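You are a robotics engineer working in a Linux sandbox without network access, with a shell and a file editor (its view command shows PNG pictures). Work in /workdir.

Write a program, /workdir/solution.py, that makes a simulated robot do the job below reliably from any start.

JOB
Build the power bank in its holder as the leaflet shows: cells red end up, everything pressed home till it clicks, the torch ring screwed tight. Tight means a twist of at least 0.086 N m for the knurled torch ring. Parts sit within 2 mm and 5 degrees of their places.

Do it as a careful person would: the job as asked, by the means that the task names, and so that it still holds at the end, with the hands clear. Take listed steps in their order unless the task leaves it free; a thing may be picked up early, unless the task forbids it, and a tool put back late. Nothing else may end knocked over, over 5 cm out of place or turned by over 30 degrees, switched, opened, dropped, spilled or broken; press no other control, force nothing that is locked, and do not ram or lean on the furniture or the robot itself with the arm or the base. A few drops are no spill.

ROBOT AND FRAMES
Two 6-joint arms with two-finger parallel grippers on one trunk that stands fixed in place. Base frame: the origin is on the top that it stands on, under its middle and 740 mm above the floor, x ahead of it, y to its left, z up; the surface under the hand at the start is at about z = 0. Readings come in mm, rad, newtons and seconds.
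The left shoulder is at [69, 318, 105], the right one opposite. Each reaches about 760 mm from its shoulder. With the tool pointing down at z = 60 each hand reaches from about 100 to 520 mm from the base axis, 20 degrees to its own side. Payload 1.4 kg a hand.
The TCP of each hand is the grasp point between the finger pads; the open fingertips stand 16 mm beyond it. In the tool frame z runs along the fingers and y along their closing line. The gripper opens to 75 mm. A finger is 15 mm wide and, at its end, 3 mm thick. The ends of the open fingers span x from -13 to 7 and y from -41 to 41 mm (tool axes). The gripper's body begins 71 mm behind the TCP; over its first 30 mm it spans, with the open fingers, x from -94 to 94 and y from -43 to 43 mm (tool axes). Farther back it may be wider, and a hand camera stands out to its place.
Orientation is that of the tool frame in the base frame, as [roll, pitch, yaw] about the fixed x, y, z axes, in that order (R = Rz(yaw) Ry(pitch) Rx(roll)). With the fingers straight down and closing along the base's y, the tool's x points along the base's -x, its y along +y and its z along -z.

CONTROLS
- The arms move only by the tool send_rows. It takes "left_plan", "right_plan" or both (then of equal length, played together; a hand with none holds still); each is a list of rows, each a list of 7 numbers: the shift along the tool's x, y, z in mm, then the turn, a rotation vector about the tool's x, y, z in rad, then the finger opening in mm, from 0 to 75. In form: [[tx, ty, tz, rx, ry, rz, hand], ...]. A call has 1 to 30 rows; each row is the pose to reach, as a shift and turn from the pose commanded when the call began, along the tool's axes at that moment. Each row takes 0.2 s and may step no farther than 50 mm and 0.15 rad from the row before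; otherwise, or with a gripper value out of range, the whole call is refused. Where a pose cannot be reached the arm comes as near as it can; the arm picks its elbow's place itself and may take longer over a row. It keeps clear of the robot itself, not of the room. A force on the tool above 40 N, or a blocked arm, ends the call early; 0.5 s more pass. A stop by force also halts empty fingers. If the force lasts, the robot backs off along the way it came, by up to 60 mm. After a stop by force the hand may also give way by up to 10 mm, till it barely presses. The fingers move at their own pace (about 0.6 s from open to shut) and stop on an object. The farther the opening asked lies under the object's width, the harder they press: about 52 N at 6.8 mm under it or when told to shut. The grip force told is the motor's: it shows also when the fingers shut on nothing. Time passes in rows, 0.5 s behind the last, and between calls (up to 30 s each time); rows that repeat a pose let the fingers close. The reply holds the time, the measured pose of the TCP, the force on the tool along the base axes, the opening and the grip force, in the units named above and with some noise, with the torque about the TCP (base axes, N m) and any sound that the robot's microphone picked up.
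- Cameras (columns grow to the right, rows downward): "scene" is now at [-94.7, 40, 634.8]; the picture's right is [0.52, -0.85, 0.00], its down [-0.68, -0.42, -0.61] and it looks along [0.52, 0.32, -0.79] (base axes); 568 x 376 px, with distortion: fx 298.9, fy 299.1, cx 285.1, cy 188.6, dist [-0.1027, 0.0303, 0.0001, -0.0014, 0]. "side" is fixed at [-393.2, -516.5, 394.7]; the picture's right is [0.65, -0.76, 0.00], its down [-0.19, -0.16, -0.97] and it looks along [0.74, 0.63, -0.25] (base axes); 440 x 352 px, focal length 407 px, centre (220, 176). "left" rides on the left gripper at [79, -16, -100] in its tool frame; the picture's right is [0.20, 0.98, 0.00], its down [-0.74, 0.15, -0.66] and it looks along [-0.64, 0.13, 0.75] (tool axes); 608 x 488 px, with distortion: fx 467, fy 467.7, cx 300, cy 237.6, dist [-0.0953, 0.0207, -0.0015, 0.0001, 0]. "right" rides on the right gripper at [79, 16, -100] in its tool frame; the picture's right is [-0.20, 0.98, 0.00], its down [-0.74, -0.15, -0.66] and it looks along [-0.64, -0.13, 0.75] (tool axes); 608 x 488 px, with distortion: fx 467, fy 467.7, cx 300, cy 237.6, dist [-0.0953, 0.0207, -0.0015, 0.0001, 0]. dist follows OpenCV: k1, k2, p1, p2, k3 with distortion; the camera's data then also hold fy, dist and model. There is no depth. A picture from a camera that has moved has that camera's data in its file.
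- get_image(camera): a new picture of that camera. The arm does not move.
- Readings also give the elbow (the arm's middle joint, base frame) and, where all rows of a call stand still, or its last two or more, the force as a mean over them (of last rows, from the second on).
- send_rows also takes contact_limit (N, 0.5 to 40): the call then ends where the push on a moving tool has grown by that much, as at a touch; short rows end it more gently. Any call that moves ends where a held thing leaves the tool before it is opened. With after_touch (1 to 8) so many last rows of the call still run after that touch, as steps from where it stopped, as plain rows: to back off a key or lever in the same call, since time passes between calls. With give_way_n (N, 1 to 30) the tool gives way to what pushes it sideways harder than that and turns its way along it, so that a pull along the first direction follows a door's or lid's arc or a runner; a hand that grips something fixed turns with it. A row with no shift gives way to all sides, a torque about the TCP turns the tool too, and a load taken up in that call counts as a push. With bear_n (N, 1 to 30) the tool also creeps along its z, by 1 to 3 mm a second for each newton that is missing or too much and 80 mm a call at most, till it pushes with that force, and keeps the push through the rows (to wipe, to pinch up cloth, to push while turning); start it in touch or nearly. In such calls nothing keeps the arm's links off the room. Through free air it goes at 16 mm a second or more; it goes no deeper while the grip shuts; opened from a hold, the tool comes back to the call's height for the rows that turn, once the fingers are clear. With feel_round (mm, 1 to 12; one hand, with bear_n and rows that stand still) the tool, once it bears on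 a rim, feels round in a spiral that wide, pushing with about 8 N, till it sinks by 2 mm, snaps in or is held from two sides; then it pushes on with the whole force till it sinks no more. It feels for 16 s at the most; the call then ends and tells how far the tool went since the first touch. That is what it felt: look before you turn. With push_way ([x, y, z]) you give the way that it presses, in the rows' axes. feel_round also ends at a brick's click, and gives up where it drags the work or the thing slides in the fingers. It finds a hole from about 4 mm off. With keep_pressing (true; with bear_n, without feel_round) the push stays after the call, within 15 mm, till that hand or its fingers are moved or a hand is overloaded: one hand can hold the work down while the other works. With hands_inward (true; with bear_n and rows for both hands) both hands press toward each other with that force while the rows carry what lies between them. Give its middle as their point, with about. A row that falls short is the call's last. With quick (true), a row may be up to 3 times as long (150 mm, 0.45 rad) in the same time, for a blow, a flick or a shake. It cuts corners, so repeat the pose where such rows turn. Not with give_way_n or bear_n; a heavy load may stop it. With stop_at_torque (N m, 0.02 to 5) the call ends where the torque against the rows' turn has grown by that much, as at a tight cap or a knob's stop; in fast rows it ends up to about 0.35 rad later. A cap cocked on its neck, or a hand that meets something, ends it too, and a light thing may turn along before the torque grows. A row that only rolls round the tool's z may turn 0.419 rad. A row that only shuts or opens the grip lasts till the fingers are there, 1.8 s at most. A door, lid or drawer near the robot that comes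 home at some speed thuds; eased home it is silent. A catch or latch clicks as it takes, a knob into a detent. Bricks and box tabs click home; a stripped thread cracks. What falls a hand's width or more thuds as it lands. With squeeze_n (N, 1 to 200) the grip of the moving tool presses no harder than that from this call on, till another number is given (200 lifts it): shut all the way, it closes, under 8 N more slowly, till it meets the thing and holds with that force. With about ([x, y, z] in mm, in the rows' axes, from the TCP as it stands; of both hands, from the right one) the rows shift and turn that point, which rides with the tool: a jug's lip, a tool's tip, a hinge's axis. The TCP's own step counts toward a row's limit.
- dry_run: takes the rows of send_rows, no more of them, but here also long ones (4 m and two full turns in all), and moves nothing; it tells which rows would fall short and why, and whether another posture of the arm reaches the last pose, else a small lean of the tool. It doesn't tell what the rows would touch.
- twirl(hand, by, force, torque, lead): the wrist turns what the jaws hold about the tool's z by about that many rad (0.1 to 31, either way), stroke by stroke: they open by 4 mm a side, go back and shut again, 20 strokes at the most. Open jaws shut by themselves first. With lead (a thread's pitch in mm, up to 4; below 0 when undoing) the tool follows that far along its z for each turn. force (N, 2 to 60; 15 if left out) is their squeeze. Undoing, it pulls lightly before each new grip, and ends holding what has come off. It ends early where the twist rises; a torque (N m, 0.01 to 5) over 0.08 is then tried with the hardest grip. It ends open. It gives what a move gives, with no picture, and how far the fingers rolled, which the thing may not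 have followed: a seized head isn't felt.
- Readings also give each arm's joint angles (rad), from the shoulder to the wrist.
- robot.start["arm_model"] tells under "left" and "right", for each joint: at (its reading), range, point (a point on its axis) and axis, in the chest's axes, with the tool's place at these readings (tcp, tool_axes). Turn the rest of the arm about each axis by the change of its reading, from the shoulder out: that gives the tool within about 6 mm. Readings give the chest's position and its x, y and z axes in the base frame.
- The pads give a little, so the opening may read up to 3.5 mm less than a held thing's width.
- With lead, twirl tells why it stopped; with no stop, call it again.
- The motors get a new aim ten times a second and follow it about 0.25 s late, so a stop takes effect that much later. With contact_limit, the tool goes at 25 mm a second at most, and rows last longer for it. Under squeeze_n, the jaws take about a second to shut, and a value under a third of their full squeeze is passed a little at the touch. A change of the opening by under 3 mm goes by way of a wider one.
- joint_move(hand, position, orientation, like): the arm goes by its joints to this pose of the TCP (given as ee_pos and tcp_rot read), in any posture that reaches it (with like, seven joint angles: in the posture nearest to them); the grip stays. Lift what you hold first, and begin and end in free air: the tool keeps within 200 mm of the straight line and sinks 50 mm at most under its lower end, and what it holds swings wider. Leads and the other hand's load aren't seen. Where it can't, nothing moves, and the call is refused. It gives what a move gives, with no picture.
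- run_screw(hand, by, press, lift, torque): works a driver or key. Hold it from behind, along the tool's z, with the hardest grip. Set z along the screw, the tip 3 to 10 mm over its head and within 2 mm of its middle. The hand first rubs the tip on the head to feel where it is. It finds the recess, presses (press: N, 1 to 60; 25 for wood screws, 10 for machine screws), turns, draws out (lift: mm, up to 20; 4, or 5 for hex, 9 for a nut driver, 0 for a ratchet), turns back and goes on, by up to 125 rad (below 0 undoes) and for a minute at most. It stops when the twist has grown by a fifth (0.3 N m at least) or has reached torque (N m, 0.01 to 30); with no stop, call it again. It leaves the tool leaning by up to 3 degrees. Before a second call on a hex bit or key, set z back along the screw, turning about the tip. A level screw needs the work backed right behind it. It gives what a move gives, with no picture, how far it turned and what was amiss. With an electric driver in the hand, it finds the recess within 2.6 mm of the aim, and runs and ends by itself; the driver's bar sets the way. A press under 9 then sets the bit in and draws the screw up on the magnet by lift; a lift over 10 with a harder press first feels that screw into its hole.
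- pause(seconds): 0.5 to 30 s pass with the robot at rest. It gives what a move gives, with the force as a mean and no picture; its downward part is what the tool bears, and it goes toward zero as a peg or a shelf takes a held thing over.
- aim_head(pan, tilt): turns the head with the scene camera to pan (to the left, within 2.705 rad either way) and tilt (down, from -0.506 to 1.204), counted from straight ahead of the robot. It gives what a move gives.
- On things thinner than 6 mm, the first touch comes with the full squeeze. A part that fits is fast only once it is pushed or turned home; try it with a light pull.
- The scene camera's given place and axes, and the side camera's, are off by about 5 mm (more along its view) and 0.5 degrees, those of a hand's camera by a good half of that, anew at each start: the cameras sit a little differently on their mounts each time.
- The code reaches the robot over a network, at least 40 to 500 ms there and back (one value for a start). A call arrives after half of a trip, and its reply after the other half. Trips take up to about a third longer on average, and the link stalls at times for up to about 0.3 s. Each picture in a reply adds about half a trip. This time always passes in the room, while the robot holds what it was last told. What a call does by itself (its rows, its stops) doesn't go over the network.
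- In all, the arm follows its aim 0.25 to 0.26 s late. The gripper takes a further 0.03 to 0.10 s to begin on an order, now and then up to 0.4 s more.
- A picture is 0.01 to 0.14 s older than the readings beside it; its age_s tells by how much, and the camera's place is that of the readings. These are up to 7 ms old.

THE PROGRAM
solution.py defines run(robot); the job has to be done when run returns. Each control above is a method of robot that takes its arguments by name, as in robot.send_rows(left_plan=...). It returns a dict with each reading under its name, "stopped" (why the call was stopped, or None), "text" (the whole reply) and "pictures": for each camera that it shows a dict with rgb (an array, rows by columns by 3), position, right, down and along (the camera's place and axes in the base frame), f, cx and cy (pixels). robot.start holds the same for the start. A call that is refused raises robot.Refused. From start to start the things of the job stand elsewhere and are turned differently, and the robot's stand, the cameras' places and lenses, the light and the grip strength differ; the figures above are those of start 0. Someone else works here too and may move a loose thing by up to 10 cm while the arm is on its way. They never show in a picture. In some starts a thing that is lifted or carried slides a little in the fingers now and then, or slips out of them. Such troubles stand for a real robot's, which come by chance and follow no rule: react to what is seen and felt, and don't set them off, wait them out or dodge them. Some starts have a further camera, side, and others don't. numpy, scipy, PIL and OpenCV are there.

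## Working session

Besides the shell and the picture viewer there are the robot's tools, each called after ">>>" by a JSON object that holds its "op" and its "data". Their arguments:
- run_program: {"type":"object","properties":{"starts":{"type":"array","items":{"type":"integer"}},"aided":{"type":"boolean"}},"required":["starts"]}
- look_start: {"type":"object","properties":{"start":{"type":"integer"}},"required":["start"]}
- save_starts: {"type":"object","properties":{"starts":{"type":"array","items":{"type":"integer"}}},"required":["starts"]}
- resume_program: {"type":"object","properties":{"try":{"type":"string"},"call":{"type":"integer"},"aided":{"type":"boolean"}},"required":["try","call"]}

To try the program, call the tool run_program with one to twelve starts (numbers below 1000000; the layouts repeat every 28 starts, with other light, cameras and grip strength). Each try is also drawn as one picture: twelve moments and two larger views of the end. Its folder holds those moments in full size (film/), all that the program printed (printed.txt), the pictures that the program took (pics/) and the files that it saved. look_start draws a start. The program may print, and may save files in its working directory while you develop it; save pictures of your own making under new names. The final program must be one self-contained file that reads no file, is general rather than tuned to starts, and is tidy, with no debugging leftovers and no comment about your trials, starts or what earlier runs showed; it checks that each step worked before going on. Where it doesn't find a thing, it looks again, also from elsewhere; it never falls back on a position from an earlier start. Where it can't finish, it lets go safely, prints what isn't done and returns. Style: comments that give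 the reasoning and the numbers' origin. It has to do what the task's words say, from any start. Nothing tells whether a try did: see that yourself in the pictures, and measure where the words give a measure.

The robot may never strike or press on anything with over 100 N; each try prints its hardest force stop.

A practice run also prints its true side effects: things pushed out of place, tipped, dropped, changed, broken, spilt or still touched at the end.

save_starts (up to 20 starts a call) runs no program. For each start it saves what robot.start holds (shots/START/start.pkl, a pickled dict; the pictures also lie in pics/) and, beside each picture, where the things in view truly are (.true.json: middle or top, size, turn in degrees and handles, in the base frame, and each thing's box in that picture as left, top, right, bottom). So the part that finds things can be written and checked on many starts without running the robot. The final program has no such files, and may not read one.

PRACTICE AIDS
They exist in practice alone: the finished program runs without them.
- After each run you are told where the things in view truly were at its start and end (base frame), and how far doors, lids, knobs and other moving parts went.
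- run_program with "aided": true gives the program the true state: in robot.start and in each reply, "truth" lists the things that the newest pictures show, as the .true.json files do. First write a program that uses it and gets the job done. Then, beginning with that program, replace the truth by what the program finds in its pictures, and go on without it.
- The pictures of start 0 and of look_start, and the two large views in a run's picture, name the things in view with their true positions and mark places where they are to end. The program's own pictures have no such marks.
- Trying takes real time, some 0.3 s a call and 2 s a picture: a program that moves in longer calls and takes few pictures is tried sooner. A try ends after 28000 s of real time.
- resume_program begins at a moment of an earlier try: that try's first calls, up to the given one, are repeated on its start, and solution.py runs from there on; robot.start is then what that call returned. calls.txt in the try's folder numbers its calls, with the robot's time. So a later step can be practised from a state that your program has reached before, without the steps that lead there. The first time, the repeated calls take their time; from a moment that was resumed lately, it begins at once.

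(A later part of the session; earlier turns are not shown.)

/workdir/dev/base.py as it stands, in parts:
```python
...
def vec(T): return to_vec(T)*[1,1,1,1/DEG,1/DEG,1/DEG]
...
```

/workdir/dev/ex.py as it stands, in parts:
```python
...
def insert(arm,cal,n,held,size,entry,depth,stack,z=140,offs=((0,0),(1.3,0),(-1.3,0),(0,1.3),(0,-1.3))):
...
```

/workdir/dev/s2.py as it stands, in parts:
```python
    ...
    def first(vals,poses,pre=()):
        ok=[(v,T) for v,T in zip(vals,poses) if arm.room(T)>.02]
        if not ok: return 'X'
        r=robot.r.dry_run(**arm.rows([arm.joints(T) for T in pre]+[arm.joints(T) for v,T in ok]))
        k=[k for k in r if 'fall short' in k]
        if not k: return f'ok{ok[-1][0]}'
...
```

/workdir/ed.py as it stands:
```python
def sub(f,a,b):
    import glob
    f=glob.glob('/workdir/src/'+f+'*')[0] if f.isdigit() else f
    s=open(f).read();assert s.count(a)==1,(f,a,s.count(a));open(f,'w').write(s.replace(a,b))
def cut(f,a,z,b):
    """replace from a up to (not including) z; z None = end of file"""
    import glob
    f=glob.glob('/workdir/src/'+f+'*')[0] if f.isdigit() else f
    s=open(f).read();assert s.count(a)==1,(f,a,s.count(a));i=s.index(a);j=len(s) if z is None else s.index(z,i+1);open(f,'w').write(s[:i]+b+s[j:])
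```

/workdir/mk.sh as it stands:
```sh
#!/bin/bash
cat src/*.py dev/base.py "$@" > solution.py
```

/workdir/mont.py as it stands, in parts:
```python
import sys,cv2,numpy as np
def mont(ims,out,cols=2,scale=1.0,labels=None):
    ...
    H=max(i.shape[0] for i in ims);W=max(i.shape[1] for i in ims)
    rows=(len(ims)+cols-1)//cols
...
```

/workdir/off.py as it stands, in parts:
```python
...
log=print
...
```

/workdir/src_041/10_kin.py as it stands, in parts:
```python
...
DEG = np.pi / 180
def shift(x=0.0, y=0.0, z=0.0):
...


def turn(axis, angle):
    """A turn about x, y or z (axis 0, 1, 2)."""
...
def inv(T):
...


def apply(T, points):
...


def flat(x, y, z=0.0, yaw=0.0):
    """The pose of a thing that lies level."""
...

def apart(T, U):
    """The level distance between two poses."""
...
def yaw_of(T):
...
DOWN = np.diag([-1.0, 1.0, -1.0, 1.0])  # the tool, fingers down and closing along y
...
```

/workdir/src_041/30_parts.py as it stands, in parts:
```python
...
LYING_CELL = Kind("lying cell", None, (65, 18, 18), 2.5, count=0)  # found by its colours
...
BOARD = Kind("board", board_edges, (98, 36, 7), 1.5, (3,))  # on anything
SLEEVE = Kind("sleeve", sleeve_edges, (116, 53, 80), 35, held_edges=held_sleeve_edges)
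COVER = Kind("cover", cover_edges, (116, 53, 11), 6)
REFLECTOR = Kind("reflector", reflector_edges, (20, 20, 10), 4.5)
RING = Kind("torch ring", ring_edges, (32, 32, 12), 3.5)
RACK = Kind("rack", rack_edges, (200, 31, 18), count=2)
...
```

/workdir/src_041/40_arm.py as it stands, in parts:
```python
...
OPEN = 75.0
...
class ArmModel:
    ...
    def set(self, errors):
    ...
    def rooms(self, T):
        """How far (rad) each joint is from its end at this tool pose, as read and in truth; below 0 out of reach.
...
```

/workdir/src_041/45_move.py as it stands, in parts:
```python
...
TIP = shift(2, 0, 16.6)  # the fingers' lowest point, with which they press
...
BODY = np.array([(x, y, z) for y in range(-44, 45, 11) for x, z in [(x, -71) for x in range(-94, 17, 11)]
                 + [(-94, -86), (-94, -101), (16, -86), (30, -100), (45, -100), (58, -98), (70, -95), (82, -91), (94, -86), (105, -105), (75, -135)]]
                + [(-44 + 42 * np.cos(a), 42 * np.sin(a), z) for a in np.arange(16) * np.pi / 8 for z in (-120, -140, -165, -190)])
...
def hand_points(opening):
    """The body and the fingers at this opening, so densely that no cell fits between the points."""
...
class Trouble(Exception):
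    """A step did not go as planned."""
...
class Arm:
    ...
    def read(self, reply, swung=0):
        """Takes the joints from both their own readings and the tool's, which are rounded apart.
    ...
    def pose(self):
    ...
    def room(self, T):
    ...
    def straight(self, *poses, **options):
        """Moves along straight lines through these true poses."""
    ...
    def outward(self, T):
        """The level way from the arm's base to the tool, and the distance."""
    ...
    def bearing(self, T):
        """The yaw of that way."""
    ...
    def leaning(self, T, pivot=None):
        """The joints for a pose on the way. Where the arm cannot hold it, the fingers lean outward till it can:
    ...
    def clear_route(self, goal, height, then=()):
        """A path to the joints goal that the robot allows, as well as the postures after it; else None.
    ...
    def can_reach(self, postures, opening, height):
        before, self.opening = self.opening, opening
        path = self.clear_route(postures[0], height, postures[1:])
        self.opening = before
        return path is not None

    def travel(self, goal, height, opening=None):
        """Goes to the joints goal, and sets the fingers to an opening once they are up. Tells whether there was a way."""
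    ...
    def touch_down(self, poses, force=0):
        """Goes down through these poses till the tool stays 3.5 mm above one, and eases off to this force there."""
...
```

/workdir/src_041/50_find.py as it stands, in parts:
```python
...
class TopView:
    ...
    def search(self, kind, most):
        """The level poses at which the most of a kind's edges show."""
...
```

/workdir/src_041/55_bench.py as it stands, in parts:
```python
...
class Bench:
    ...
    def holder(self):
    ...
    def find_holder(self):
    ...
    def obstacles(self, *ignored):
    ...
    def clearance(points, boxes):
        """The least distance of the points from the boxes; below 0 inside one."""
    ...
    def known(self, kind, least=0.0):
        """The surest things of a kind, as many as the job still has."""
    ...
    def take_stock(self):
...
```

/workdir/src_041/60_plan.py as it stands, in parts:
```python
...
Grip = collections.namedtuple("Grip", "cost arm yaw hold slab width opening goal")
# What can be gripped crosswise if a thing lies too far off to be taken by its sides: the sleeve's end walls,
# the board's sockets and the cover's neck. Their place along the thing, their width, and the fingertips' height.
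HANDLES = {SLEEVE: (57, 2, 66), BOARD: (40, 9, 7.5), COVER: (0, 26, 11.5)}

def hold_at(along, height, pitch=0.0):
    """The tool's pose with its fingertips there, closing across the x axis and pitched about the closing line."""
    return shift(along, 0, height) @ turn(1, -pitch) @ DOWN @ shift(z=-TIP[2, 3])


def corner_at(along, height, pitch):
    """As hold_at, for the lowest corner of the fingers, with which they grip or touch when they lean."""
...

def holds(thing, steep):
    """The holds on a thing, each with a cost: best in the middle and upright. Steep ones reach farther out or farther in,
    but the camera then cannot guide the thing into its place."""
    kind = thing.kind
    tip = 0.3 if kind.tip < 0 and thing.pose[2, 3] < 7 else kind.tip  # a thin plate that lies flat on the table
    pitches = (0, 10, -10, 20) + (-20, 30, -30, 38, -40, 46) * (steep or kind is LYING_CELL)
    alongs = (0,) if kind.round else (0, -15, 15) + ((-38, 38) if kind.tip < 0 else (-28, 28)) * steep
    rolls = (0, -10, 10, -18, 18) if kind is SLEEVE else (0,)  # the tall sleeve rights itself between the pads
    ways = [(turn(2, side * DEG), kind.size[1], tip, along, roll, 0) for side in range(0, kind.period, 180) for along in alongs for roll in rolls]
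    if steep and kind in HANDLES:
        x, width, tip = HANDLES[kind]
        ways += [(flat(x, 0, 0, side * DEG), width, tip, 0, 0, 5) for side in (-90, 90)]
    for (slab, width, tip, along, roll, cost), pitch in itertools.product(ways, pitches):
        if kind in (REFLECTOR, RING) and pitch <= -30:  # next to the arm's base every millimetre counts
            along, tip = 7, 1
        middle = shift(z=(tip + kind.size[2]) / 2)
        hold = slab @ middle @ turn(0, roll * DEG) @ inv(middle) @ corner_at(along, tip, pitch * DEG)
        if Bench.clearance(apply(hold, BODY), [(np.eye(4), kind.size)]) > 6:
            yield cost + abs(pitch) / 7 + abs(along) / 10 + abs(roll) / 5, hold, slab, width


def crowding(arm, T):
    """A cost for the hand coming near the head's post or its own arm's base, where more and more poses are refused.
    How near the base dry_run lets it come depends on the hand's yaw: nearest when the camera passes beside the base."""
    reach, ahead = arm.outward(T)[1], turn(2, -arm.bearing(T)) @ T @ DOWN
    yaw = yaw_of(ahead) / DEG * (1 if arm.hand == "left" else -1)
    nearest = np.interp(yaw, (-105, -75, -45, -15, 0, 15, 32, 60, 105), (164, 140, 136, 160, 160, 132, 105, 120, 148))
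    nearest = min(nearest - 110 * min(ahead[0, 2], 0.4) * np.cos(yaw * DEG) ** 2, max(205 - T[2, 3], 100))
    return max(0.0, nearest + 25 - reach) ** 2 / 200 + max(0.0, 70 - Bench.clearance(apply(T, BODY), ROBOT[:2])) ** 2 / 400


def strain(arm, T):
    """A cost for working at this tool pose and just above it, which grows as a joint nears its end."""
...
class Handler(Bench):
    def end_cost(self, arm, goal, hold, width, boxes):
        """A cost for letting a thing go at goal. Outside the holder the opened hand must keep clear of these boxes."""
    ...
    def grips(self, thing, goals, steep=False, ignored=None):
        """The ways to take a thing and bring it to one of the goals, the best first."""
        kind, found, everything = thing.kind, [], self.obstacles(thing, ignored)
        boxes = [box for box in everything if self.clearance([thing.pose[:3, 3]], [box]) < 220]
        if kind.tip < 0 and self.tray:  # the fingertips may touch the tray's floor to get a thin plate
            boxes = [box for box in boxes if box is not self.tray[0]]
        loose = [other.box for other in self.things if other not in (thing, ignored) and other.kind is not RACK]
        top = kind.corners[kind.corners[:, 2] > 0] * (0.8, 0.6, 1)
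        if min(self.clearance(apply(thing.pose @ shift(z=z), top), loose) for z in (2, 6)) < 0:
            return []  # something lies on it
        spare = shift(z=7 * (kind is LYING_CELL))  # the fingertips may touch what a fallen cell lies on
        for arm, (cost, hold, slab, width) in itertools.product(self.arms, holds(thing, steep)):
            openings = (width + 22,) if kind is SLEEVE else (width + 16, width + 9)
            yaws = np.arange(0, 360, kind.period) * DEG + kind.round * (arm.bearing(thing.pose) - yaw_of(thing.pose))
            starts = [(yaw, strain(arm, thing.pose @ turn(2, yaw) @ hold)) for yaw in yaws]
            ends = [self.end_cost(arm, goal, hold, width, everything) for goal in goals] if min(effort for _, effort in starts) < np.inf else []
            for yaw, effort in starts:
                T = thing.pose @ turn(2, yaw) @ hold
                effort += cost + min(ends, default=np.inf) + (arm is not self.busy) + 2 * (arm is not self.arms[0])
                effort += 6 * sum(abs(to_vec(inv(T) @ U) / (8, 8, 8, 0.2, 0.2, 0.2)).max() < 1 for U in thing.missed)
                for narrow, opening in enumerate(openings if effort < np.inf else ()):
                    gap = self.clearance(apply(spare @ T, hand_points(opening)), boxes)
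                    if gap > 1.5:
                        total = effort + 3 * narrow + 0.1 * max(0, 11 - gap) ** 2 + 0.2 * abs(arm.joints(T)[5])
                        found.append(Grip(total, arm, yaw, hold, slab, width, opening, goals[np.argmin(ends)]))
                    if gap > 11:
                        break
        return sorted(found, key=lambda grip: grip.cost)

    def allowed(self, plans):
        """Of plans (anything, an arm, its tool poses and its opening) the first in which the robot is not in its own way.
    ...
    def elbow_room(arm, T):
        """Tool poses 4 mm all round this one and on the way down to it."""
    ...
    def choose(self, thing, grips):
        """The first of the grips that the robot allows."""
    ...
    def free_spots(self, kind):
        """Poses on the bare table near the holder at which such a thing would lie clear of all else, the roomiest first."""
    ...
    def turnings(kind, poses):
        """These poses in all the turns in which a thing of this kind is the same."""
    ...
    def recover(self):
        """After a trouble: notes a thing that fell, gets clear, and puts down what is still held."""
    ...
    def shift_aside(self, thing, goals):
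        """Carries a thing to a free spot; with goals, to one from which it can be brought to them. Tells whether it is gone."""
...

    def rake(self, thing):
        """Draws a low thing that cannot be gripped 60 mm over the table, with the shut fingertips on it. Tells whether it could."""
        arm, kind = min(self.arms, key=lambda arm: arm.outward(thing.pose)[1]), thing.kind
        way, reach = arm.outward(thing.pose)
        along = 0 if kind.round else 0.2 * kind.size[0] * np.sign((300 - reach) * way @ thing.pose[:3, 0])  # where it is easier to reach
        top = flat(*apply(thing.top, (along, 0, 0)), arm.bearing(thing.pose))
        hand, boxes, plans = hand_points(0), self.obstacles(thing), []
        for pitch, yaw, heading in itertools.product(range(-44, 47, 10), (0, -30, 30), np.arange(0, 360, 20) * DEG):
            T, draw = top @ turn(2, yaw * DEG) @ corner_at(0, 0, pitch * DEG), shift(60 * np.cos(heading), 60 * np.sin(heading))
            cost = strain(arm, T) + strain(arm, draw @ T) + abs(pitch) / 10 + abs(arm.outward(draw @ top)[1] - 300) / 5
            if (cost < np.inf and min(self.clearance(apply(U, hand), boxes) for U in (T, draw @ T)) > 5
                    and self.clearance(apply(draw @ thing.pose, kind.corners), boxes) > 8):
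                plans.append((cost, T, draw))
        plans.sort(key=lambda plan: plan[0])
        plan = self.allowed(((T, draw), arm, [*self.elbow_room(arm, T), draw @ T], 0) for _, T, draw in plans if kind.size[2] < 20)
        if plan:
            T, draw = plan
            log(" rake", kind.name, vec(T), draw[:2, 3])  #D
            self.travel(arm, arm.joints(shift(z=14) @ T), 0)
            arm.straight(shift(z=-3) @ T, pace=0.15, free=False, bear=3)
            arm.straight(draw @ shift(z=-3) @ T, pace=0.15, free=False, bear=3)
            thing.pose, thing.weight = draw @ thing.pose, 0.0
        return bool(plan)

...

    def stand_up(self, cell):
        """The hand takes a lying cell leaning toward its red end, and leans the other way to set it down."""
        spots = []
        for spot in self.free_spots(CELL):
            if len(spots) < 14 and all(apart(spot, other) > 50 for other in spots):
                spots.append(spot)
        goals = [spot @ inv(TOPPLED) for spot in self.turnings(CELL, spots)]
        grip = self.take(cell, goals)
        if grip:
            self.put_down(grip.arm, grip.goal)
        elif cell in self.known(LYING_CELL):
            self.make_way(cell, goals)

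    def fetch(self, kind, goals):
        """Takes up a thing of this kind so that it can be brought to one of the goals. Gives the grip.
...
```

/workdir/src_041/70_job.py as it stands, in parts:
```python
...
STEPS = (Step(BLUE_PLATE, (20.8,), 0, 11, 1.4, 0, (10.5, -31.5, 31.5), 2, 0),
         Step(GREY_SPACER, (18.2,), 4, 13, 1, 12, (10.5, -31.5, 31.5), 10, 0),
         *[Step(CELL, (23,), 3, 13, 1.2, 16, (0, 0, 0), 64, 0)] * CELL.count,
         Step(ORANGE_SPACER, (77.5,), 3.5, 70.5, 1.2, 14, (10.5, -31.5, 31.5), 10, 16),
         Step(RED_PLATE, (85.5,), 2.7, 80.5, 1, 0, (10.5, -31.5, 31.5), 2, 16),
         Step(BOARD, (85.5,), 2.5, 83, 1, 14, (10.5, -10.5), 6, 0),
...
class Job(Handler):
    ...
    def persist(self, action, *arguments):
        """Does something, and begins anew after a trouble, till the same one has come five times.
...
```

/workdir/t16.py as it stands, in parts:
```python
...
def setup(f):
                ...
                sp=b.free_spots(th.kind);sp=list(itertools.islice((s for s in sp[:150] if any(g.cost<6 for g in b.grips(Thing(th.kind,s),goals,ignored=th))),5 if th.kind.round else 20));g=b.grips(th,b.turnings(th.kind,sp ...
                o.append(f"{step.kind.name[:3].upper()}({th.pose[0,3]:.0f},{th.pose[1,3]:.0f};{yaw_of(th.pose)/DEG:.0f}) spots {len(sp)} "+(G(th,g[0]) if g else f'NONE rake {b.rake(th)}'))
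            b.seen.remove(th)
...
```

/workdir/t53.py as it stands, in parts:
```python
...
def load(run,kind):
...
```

```bash
cd /workdir; for f in runs/0[234]*/log.txt; do python - "$f" <<'E'
import sys,re
t=open(sys.argv[1]).read()
for k in ('sleeve','cover'):
  m=re.search(r'=== '+k+r'.*?(?====|\Z)',t,re.S)
  if m:
    o=[]
    for p in m[0].split(' grip ')[1:]: o.append(re.sub(r'\s+',' ',p[:p.index(']')+1])+f" miss {p.count('MISSED')} down {p.count('put down')} T {p.count('TROUBLE')}")
    print(sys.argv[1][5:17],k[:3],' | '.join(o)[:330])
E
done
```

```text
023_start27/ sle 3.0 right [ 0. 0. 36.37 0. -20. 0. ] miss 0 down 0 T 0
023_start27/ cov 5.4 right [15. 0. 4.5 0. 0. 0. ] miss 2 down 0 T 0
023_start3/l sle 5.2 left [ 0. -6.74 36.76 -17.95 -9.92 1.57] miss 8 down 0 T 1
025_start0/l sle 2.2 left [ 0. 3.91 35.34 10. 0. 0. ] miss 0 down 0 T 1 | 2.8 left [ 0. -3.91 35.34 -10. 0. 0. ] miss 1 down 0 T 0
025_start0/l cov 2.0 left [ 0. 0. 6.69 0. -10. 0. ] miss 0 down 0 T 0
025_start3/l sle 5.2 left [ 0. -6.74 36.76 -17.95 -9.92 1.57] miss 0 down 0 T 0
025_start3/l cov 3.0 left [ 0. 0. 6.69 0. -10. 0. ] miss 0 down 0 T 0
026_start0/l sle 7.0 left [ 0. -7.17 35.44 -17.95 9.92 -1.57] miss 0 down 0 T 0
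026_start0/l cov 2.0 left [ 0. 0. 6.69 0. -10. 0. ] miss 0 down 0 T 0
026_start3/l sle 5.2 left [ 0. -6.74 36.76 -17.95 -9.92 1.57] miss 0 down 0 T 0
026_start3/l cov 3.1 left [ 0. 0. 6.69 0. -10. 0. ] miss 0 down 0 T 0
028_start29/ sle 
028_start3/l sle 5.2 left [ 0. -6.71 36.84 -17.95 -9.92 1.57] miss 0 down 0 T 0
028_start3/l cov 3.1 left [ 0. 0. 6.78 0. -10. 0. ] miss 3 down 0 T 0
028_start33/ sle 2.7 left [ 0. 0. 35.78 0. -10. 0. ] miss 1 down 0 T 0
028_start33/ cov 0.2 left [0. 0. 6. 0. 0. 0.] miss 1 down 0 T 0
029_start29/ sle 8.1 right [-15. -6.46 37.62 -17.82 -19.83 3.14] miss 4 down 0 T 0
029_start29/ cov 10.1 right [ 15. 0. 6.78 0. -10. 0. ] miss 0 down 0 T 1 | 2.1 right [ 0. 0. 6.78 0. -10. 0. ] miss 0 down 0 T 0
029_start35/ sle 2.2 left [ 0. 0. 35.78 0. -10. 0. ] miss 0 down 0 T 3
029_start38/ sle 5.5 left [ 0. 0. 38.31 0. -38. 0. ] miss 0 down 0 T 0 | 1.8 left [ 0. 0. 35. 0. 0. 0.] miss 1 down 0 T 0
029_start38/ cov 5.1 left [ 0. 0. 6.78 0. -10. 0. ] miss 0 down 0 T 0
030_start35/ sle 2.2 left [ 0. 3.91 35.34 10. 0. 0. ] miss 5 down 0 T 0
030_start35/ cov 0.8 left [0. 0. 6. 0. 0. 0.] miss 0 down 0 T 0
032_start0/l sle 2.3 left [ 0. 3.91 35.34 10. 0. 0. ] miss 0 down 0 T 0
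032_start0/l cov 2.0 left [ 0. 0. 6.78 0. -10. 0. ] miss 0 down 0 T 0
032_start24/ sle 2.4 left [ 0. -3.91 35.34 -10. 0. 0. ] miss 12 down 1 T 1 | 2.2 left [ 0. 0. 35. 0. 0. 0.] miss 0 down 0 T 0
032_start24/ cov 6.7 left [ 0. 0. 9.98 0. -46. 0. ] miss 0 down 1 T 0 | 1.3 left [0. 0. 6. 0. 0. 0.] miss 0 down 0 T 0
032_start38/ sle 5.9 left [ 0. 0. 38.31 0. -38. 0. ] miss 0 down 1 T 0 | 1.7 left [ 0. 0. 35. 0. 0. 0.] miss 0 down 0 T 0
032_start38/ cov 6.5 left [ 0. 0. 6.78 0. -10. 0. ] miss 0 down 0 T 1 | 5.4 left [ 0. 0. 6.78 0. -10. 0. ] miss 0 down 0 T 0
033_start38/ sle 6.7 left [ 4.53 0. 38.98 0. -46. 0. ] miss 0 down 1 T 0 | 1.7 left [ 0. 0. 35. 0. 0. 0.] miss 0 down 0 T 1 | 1.7 left [ 0. 0. 35. 0. 0. 0.] miss 0 down 0 T 0
033_start38/ cov 6.5 left [ 1.48 0. 6.78 0. -10. 0. ] miss 0 down 0 T 1 | 6.9 left [ 1.48 0. 6.78 0. -10. 0. ] miss 7 down 0 T 0
038_start13/ sle 7.1 left [-11.12 -3.63 36.91 -9.9 -19.95 1.75] miss 1 down 0 T 0
038_start13/ cov 1.5 left [ 1.48 0. 6.78 0. -10. 0. ] miss 0 down 0 T 0
038_start16/ sle 11.3 left [ 57. -5.04 69.31 -29.75 -29.75 -86.39] miss 0 down 1 T 0 | 3.3 left [ 0. -3.91 35.34 -10. 0. 0. ] miss 0 down 0 T 0
038_start16/ cov 1.9 left [0. 0. 6. 0. 0. 0.] miss 0 down 0 T 0
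038_start6/l sle 3.1 right [ 0. -3.91 35.34 -10. 0. 0. ] miss 0 down 0 T 0
038_start6/l cov 5.4 right [-15. 0. 6. 0. 0. 0.] miss 0 down 0 T 0
041_start41/ sle 6.7 left [-11.12 -3.63 36.91 -9.9 -19.95 1.75] miss 17 down 1 T 1 | 1.6 left [ 0. 0. 35. 0. 0. 0.] miss 0 down 0 T 0
041_start41/ cov 1.3 left [0. 0. 6. 0. 0. 0.] miss 0 down 0 T 0Traceback (most recent call last):
  File "<stdin>", line 7, in <module>
ValueError: substring not found
Traceback (most recent call last):
  File "<stdin>", line 7, in <module>
ValueError: substring not found
```

```bash
cd /workdir; cat > e.py <<'E'
from ed import *
cut('60','def holds(thing, steep):','def crowding(arm, T):','''def holds(thing, steep):
    """The holds on a thing, each with a cost and with the openings that suit it: best in the middle and upright.
    Steep ones reach farther out or farther in, but the camera then cannot guide the thing into its place."""
    kind = thing.kind
    tip = 0.3 if kind.tip < 0 and thing.pose[2, 3] < 7 else kind.tip  # a thin plate that lies flat on the table
    pitches = (0, 10, -10, 20) + (-20, 30, -30, 38, -40, 46) * (steep or kind is LYING_CELL)
    alongs = (0,) if kind.round else (0, -15, 15) + ((-38, 38) if kind.tip < 0 else (-28, 28)) * steep
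    rolls = (0,) + (-10, 10, -18, 18) * (steep and kind is SLEEVE)  # the tall sleeve nearly rights itself between the pads
    ways = [(turn(2, side * DEG), kind.size[1], tip, along, roll, 0) for side in range(0, kind.period, 180) for along in alongs for roll in rolls]
    if steep and kind in HANDLES:
        x, width, tip = HANDLES[kind]
        ways += [(flat(x, 0, 0, side * DEG), width, tip, 0, 0, 5) for side in (-90, 90)]
    for (slab, width, tip, along, roll, cost), pitch in itertools.product(ways, pitches):
        cramped = kind in (REFLECTOR, RING) and pitch <= -30  # next to the arm's base every millimetre counts
        along, tip = (7, 1) if cramped else (along, tip)
        middle = shift(z=(tip + kind.size[2]) / 2)
        hold = slab @ middle @ turn(0, roll * DEG) @ inv(middle) @ corner_at(along, tip, pitch * DEG)
        if Bench.clearance(apply(hold, BODY), [(np.eye(4), kind.size)]) > 6:
            cost += abs(pitch) / 7 + abs(along) / 10 + abs(roll) / 5
            yield cost, hold, slab, width, (width + 22,) if kind is SLEEVE else (width + 16, width + 9)
            for side in (-1, 1) * cramped:  # wide open, one finger reaches farther, and sweeps the thing in as it shuts
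                yield cost + 2, shift(y=side * ((OPEN - width) / 2 - 7)) @ hold, slab, width, (OPEN,)


''')
sub('60','''        for arm, (cost, hold, slab, width) in itertools.product(self.arms, holds(thing, steep)):
            openings = (width + 22,) if kind is SLEEVE else (width + 16, width + 9)
''','''        for arm, (cost, hold, slab, width, openings) in itertools.product(self.arms, holds(thing, steep)):
''')
cut('60','    def rake(self, thing):','    def stand_up(self, cell):','''    def raking(self, thing, ignored=None):
        """The best way to draw a low thing 60 mm over the table, toward the middle of the arm's reach, with the shut fingertips
        on it: the arm, its pose and the draw. None if there is none. The thing may brush the tray, but nothing else."""
        arm, kind = min(self.arms, key=lambda arm: arm.outward(thing.pose)[1]), thing.kind
        hand, boxes, plans = hand_points(0), self.obstacles(thing, ignored), []
        others = [box for box in boxes if not any(box is part for part in self.tray)]
        for heading in np.arange(0, 360, 20) * DEG if kind.size[2] < 20 else ():
            half, draw = (shift(length * np.cos(heading), length * np.sin(heading)) for length in (30, 60))
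            gain = abs(arm.outward(thing.pose)[1] - 300) - abs(arm.outward(draw @ thing.pose)[1] - 300)
            swept = np.vstack([apply(part @ thing.pose, kind.corners) for part in (half, draw)])
            if self.clearance(swept, others) < 6 or gain < 15 and abs(arm.outward(thing.pose)[1] - 300) > 120:
                continue
            brushed = max(0, 3 - self.clearance(swept, self.tray[1:]))
            for along, pitch, yaw in itertools.product((0,) if kind.round else (-25, 0, 25), range(-44, 47, 10), (0, -30, 30)):
                T = flat(*apply(thing.top, (along, 0, 0)), arm.bearing(thing.pose) + yaw * DEG) @ corner_at(0, 0, pitch * DEG)
                cost = strain(arm, T) + strain(arm, draw @ T) + abs(pitch) / 10 + brushed - gain / 5
                if cost < np.inf and min(self.clearance(apply(part @ T, hand), boxes) for part in (np.eye(4), half, draw)) > 4:
                    plans.append((cost, T, draw))
        plans.sort(key=lambda plan: plan[0])
        return self.allowed(((arm, T, draw), arm, [*self.elbow_room(arm, T), draw @ T], 0) for _, T, draw in plans)

    def rake(self, thing):
        """Draws a thing that cannot be gripped to a better place. Tells whether it could."""
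        plan = self.raking(thing)
        if plan:
            arm, T, draw = plan
            log(" rake", thing.kind.name, vec(T @ TIP @ DOWN), draw[:2, 3])  #D
            self.travel(arm, arm.leaning(shift(z=14) @ T), 0)
            arm.touch_down([shift(z=z) @ T for z in range(-2, -12, -3)], 3)
            arm.straight(draw @ shift(z=-3) @ arm.pose, pace=0.15, free=False, bear=3)
            thing.pose, thing.weight = draw @ thing.pose, 0.0
        return bool(plan)

    def make_way(self, thing, goals):
        """Does something about a thing that cannot be brought to its goal as it lies: carries it elsewhere, or else rakes it.
        If a neighbour hinders that, the neighbour is carried off first."""
        def gripping(thing, ignored=None):
            return self.choose(thing, self.grips(thing, spots, True, ignored))

        log(" make way", thing.kind.name)  #D
        if self.shift_aside(thing, goals):
            return
        spots = self.turnings(thing.kind, self.free_spots(thing.kind)[:5 if thing.kind.round else 20])
        neighbours = [other for other in sorted(self.things, key=lambda other: apart(other.pose, thing.pose))[1:5] if other.kind is not RACK]
        for way in (gripping, self.raking):
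            if not way(thing) and any(way(thing, other) and self.shift_aside(other, None) for other in neighbours):
                return
        if not self.rake(thing):
            raise Trouble(f"the {thing.kind.name} cannot be gripped where it lies")

''')
sub('45','''        before, self.opening = self.opening, opening
        path = self.clear_route(postures[0], height, postures[1:])
        self.opening = before
        return path is not None
''','''        """Whether the hand could get to these postures with its fingers so far open."""
        before, self.opening = self.opening, opening
        try:
            return self.clear_route(postures[0], height, postures[1:]) is not None
        except Trouble:
            return False
        finally:
            self.opening = before
''')
E
python e.py
python - <<'E'
import pickle,sys
sys.path.insert(0,'/workdir')
from off import *
for n,H in((21,flat(320,440,0,90*DEG)),(25,flat(320,440,0,90*DEG)),(2,None),(11,None),(19,None),(22,None),(18,None)):
    f=f'lay/xxxxxxxxxxx_{n}.pkl';h,o=pickle.load(open(f,'rb'));o=[(k,T) for k,T in o if k!='cover' and not(n==18 and k=='sleeve')];pickle.dump((h if H is None else H,o),open(f,'wb'))
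E
sed -i "s/f'NONE rake {b.rake(th)}'/f'NONE rake {bool(b.raking(th))} '+str([o.kind.name for o in sorted(b.things,key=lambda o:apart(o.pose,th.pose))[1:3] if b.raking(th,o)])/" t16.py
(ls lay/*.pkl | xargs -P2 -n3 python t16.py 2>&1 | grep -v "^ *#" | sed -E 's/cel:[0-5][lr](\/p-?[0-9]+)? //g' | cut -c1-600)
```

```text
lay/xxxxxxxxxxx_18 [319. -55.] 0 blu:5l/p0 gre:0r MISSING cell MISSING cell MISSING cell MISSING cell MISSING cell MISSING cell MISSING cell MISSING cell MISSING cell ora:6l/p10 red:6l/p20 boa:7l/p20 MISSING sleeve MISSING cover ref:2r MISSING torch ring
lay/xxxxxxxxxxx_19 [312. 330.] 2 blu:0l gre:0l MISSING cell MISSING cell MISSING cell MISSING cell MISSING cell MISSING cell MISSING cell MISSING cell MISSING cell ora:2l/p0 red:1l boa:0l SLE(624,49;88) spots 20 NONE rake False [] MISSING cover ref:2l MISSING torch ring
lay/xxxxxxxxxxx_2 [315. 335.] 3 blu:0l gre:0l MISSING cell MISSING cell MISSING cell MISSING cell MISSING cell MISSING cell MISSING cell MISSING cell MISSING cell ora:12l/p0 red:0l boa:0l SLE(593,57;0) spots 20 6l/p38 MISSING cover ref:1l MISSING torch ring
lay/xxxxxxxxxxx_11 [327. 331.] 6 blu:0l gre:0l MISSING cell MISSING cell MISSING cell MISSING cell MISSING cell MISSING cell MISSING cell MISSING cell MISSING cell ora:4l/p0 red:1l BOA(505,596;84) spots 20 7l/p30 SLE(556,22;152) spots 20 4l/p30 MISSING cover ref:3l/p-10 MISSING torch ring
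lay/xxxxxxxxxxx_14 [317. 336.] 3 blu:0l gre:0l CEL(467,-47;-16) spots 5 4l/p30 MISSING cell MISSING cell MISSING cell MISSING cell MISSING cell MISSING cell MISSING cell MISSING cell MISSING cell ORA(619,35;95) spots 20 NONE rake False ['sleeve'] red:0l boa:0l sle:5l/p20 MISSING cover ref:2l MISSING torch ring
lay/xxxxxxxxxxx_17 [311. 426.] 0 blu:2l gre:0l MISSING cell MISSING cell MISSING cell MISSING cell MISSING cell MISSING cell MISSING cell MISSING cell MISSING cell ora:1l red:3l/p20 boa:0l sle:3l/p-10 MISSING cover ref:2l MISSING torch ring
lay/xxxxxxxxxxx_23 [308.  28.] 0 blu:0l gre:0l cel:6r/p20 MISSING cell MISSING cell MISSING cell MISSING cell MISSING cell MISSING cell MISSING cell MISSING cell MISSING cell ora:4l/p20 red:2l boa:7l/p10 sle:6r/p20 MISSING cover ref:6r/p20 MISSING torch ring
lay/xxxxxxxxxxx_25 [320. 440.] 0 blu:2l/p10 gre:0l MISSING cell MISSING cell MISSING cell MISSING cell MISSING cell MISSING cell MISSING cell MISSING cell MISSING cell ora:2l/p0 red:4l/p20 boa:0l sle:3l/p20 MISSING cover ref:1l MISSING torch ring
lay/xxxxxxxxxxx_20 [304. -68.] 3 blu:3r/p20 gre:2r/p10 MISSING cell MISSING cell MISSING cell MISSING cell MISSING cell MISSING cell MISSING cell MISSING cell MISSING cell ora:1r red:6l/p20 BOA(512,117;-165) spots 20 11l/p0 sle:2r/p10 MISSING cover ref:1r MISSING torch ring
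lay/xxxxxxxxxxx_21 [320. 440.] 3 blu:1l gre:0l MISSING cell MISSING cell MISSING cell MISSING cell MISSING cell MISSING cell MISSING cell MISSING cell ora:0l red:3l/p20 boa:3l/p-10 SLE(605,132;8) spots 20 6l/p38 MISSING cover MISSING reflector MISSING torch ring
lay/xxxxxxxxxxx_22 [323. 439.] 3 blu:0l gre:0l MISSING cell MISSING cell MISSING cell MISSING cell MISSING cell MISSING cell MISSING cell MISSING cell MISSING cell ora:0l red:2l boa:0l SLE(597,99;144) spots 20 5l/p38 MISSING cover ref:2l MISSING torch ring
```

```bash
cd /workdir; python - <<'E'
import pickle,sys,json
sys.path.insert(0,'/workdir')
from off import *
for n in (2,11,14,17,18,19,20,21,22,23,25):
    f=f'lay/xxxxxxxxxxx_{n}.pkl';h,o=pickle.load(open(f,'rb'));o=[(k,T) for k,T in o if k!='cell'];c=set()
    for g in glob.glob(f'shots/{n}/pics/*.true.json'):
        d=json.load(open(g));d=d['things'] if isinstance(d,dict) else d
        c|={tuple(t.get('centre') or t.get('middle')) for t in d if 'lithium' in t['name']}
    o+=[('cell',flat(x,y,z-33)) for x,y,z in c];pickle.dump((h,o),open(f,'wb'))
E
cat > t57.py <<'E'
from t16 import *
b=setup(sys.argv[1]);arm=b.arms[0];kind=globals()[sys.argv[2]];th=b.known(kind)[0];b.seen=[t for t in b.seen if t is th or t.kind is RACK]
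spots=b.turnings(th.kind,b.free_spots(th.kind)[:20]);o=[]
for c,h,s,w,*_ in holds(th,True):
    for y in (0,np.pi):
      T=th.pose@turn(2,y)@h
      o.append((round(arm.room(T),2),round(arm.room(shift(z=15)@T),2),round(arm.room(shift(*8*arm.outward(T)[0])@shift(z=15)@T),2),'w',w,'c',round(c,1),'j',arm.model.rooms(T).argmin(),'body',apply(T,BODY)[:,2].min().round(),'gap',b.clearance(apply(T,hand_points(w+9)),b.obstacles(th)).round(1),'end',np.round(min(b.end_cost(arm,g,h,w,b.obstacles(th)) for g in spots),1) if arm.room(T)>-0.2 else 0))
for l in sorted(o,reverse=True)[:6]: print(*l)
print(sorted({(round(c,1),round(np.arctan2((inv(s)@h)[0,2],-h[2,2])/DEG)) for c,h,s,w,*_ in holds(th,True) if w<30}))
E
python t57.py lay/xxxxxxxxxxx_19.pkl SLEEVE
(ls lay/*.pkl | xargs -P2 -n3 python t16.py 2>&1 | grep -v "^ *#" | sed -E 's/ [a-z]{3}:[0-5][lr](\/p-?[0-9]+)?//g' | cut -c1-600)
```

```text
0.66 0.6 0.52 w 2 c 11.6 j 2 body 74.0 gap -12.0 end 0.0
0.23 0.1 -1.0 w 2 c 10.4 j 2 body 92.0 gap -29.0 end 0.0
0.16 0.04 -1.0 w 53.0 c 13.0 j 2 body 30.0 gap -78.7 end 1.5
0.13 -0.01 -1.0 w 53.0 c 11.7 j 2 body 30.0 gap -78.3 end 0.9
0.11 0.01 -1.0 w 53.0 c 12.1 j 2 body 35.0 gap -75.6 end 0.0
0.1 -0.01 -1.0 w 53.0 c 10.8 j 2 body 35.0 gap -71.9 end 0.0
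[(5.0, 0), (6.4, -10), (6.4, 10), (7.9, -20), (7.9, 20), (9.3, -30), (9.3, 30), (10.4, 38), (10.7, -40), (11.6, 46)]
lay/xxxxxxxxxxx_18 [319. -55.] 7 ora:6l/p10 red:6l/p20 boa:7l/p20 MISSING sleeve MISSING cover MISSING torch ring
lay/xxxxxxxxxxx_19 [312. 330.] 9 SLE(624,49;88) spots 20 NONE rake False [] MISSING cover MISSING torch ring
lay/xxxxxxxxxxx_2 [315. 335.] 9 ora:12l/p0 SLE(593,57;0) spots 20 6l/p38 MISSING cover MISSING torch ring
lay/xxxxxxxxxxx_11 [327. 331.] 13 BOA(505,596;84) spots 20 7l/p30 SLE(556,22;152) spots 20 4l/p30 MISSING cover MISSING torch ring
lay/xxxxxxxxxxx_14 [317. 336.] 9 CEL(467,-47;0) spots 5 4l/p30 ORA(619,35;95) spots 20 NONE rake False ['sleeve'] MISSING cover MISSING torch ring
lay/xxxxxxxxxxx_17 [311. 426.] 7 MISSING cover MISSING torch ring
lay/xxxxxxxxxxx_23 [308.  28.] 6 cel:6r/p10 boa:7l/p10 sle:6r/p20 MISSING cover ref:6r/p20 MISSING torch ring
lay/xxxxxxxxxxx_25 [320. 440.] 7 MISSING cover MISSING torch ring
lay/xxxxxxxxxxx_20 [304. -68.] 10 red:6l/p20 BOA(512,117;-165) spots 20 11l/p0 MISSING cover MISSING torch ring
lay/xxxxxxxxxxx_21 [320. 440.] 9 SLE(605,132;8) spots 20 6l/p38 MISSING cover MISSING reflector MISSING torch ring
lay/xxxxxxxxxxx_22 [323. 439.] 10 SLE(597,99;144) spots 20 5l/p38 MISSING cover MISSING torch ring
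```

```bash
cd /workdir; cat > e.py <<'E'
from ed import *
cut('60','# What can be gripped crosswise','def hold_at(','''# What can be gripped if a thing lies too far off to be taken by its sides: one of the sleeve's long walls,
# the board's sockets and the cover's neck. Their slab, their width, and the fingertips' height.
HANDLES = {SLEEVE: (shift(y=25.4), 2, 66), BOARD: (flat(40, 0, 0, 90 * DEG), 9, 7.5), COVER: (turn(2, 90 * DEG), 26, 11.5)}


''')
cut('60','    rolls = (0,) + (-10, 10','        cramped =','''    rolls = (0,) + (-10, 10, -18, 18) * (steep and kind is SLEEVE)  # the tall sleeve nearly rights itself between the pads
    ways = [(turn(2, side * DEG), kind.size[1], tip, along, roll, pitch, 0)
            for side, along, roll, pitch in itertools.product(range(0, kind.period, 180), alongs, rolls, pitches)]
    if steep and kind in HANDLES:
        slab, width, tip = HANDLES[kind]
        if kind is SLEEVE:  # a thin wall leaves room for more roll; with more pitch the inner finger would lie on the rim
            rolls, pitches = rolls + (-26, 26, -34, 34), [pitch for pitch in pitches if abs(pitch) <= 30]
        ways += [(slab @ turn(2, side), width, tip, 0, roll, pitch, 5) for side, roll, pitch in itertools.product((0, np.pi), rolls, pitches)]
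    for slab, width, tip, along, roll, pitch, cost in ways:
''')
sub('60','''(width + 22,) if kind is SLEEVE else''','''(min(width + 30, OPEN),) if kind is SLEEVE else''')
E
python e.py; grep -n "^OPEN" src/*; python t57.py lay/xxxxxxxxxxx_19.pkl SLEEVE; (echo lay/xxxxxxxxxxx_19.pkl; cat lay.txt) | xargs -P2 -n3 python t16.py 2>&1 | grep -v "^ *#" | sed -E 's/ [a-z]{3}:[0-5][lr](\/p-?[0-9]+)?//g' | cut -c1-600
```

```text
src/40_arm.py:12:OPEN = 75.0
0.82 0.79 0.73 w 2 c 16.1 j 5 body 79.0 gap -10.0 end 0.0
0.72 0.66 0.59 w 2 c 14.7 j 2 body 97.0 gap 5.5 end 0.0
0.55 0.48 0.39 w 2 c 14.5 j 2 body 87.0 gap -18.0 end 0.0
0.55 0.48 0.39 w 2 c 13.2 j 2 body 112.0 gap 19.9 end 0.0
0.4 0.32 0.19 w 2 c 16.1 j 2 body 79.0 gap -54.7 end 0.0
0.37 0.28 0.15 w 2 c 13.1 j 2 body 107.0 gap -4.7 end 0.0
[(5.0, 0), (6.4, -10), (6.4, 10), (7.0, 0), (7.9, -20), (7.9, 20), (8.4, -10), (8.4, 10), (8.6, 0), (9.3, -30), (9.3, 30), (9.9, -20), (9.9, 20), (10.0, -11), (10.0, 11), (10.2, 0), (11.3, -30), (11.3, 30), (11.5, -21), (11.5, 21), (11.6, -11), (11.6, 11), (11.8, 0), (12.9, -31), (12.9, 31), (13.1, -22), (13.1, 22), (13.2, -12), (13.2, 12), (14.5, -33), (14.5, 33), (14.7, -24), (14.7, 24), (16.1, -35), (16.1, 35)]
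/031_start3/things [315. 329.] 8 sle:7l/p20
/025_start4/things [326. 330.] 9 SLE(597,-16;100) spots 20 15l/p-33
/041_start5/things [314. 429.] 8 cel:9l/p-10 BOA(520,723;111) spots 20 12l/p0
lay/xxxxxxxxxxx_19 [312. 330.] 9 SLE(624,49;88) spots 20 13l/p0 MISSING cover MISSING torch ring
/032_start0/things [315. 329.] 7 ref:11l/p-10
029_start29/things [316. -62.] 14 red:6l/p20 SLE(614,-372;38) spots 20 6r/p38 cov:6r/p10
/038_start6/things [316. -70.] 8 red:6l/p20 boa:8r/p20 cov:6r/p0
030_start35/things [316. 331.] 9 boa:11l/p-10
/026_start8/things [319. 326.] 10 SLE(557,12;60) spots 20 9l/p-0
/031_start9/things [317. 330.] 13 SLE(510,35;95) spots 20 4l/p30
036_start38/things [314. 331.] 11 SLE(584,19;122) spots 20 7l/p46
031_start12/things [316. 330.] 7
041_start41/things [316. 431.] 26 GRE(172,628;45) spots 20 NONE rake True ['cell', 'board'] SLE(586,123;27) spots 20 6l/p38 ref:11l/p-10
040_start15/things [317. 433.] 10 BOA(526,612;99) spots 20 10l/p0 ref:6l/p-10
038_start16/things [216. 331.] 11 BOA(453,662;136) spots 20 9l/p-0 SLE(531,5;97) spots 20 12l/p-11
032_start24/things [315. 431.] 19 GRE(153,522;5) spots 20 NONE rake False ['board'] COV(602,82;123) spots 20 6l/p38
041_start26/things [262. 479.] 13 BOA(464,742;101) spots 20 NONE rake True ['cover', 'torch ring'] REF(593,233;-0) spots 5 10l/p-40
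023_start27/things [ 319. -112.] 10 red:6l/p20
```

```bash
cd /workdir; cat > dev/far.py <<'E'
CAP=520
def main(robot):
    j=Job(robot);j.find_holder();j.take_stock();pickle.dump((j.holder, [(t.kind.name, t.pose) for t in j.things]), open('things.pkl', 'wb'))
    log(' '.join(f"{t.kind.name[:4]}({t.pose[0,3]:.0f},{t.pose[1,3]:.0f},{t.pose[2,3]:.0f};{yaw_of(t.pose)/DEG:.0f})" for t in j.things))
    G=lambda s:[j.holder@p for p in j.turnings(s.kind,[shift(z=s.entries[0])])]
    def attempt(name,f,*a):
        log('===',name,'t',max(a.reply['clock'] for a in j.arms),'call',robot.n)
        try: j.persist(f,*a)
        except (Trouble,robot.Refused): log('TROUBLE: GAVE UP');j.recover()
    def cycle(s): j.fetch(s.kind,G(s));j.recover()
    for s in STEPS[-7:]:
        for t in j.known(s.kind)[:1]:
            r=min(a.outward(t.pose)[1] for a in j.arms)
            if r>(590 if s.kind is SLEEVE and abs(np.cos(yaw_of(t.pose)-j.arms[0].bearing(t.pose)))>0.6 else 528) or r<100: attempt(s.kind.name,cycle,s)
E
./mk.sh dev/far.py
```

```text
(no output)
```

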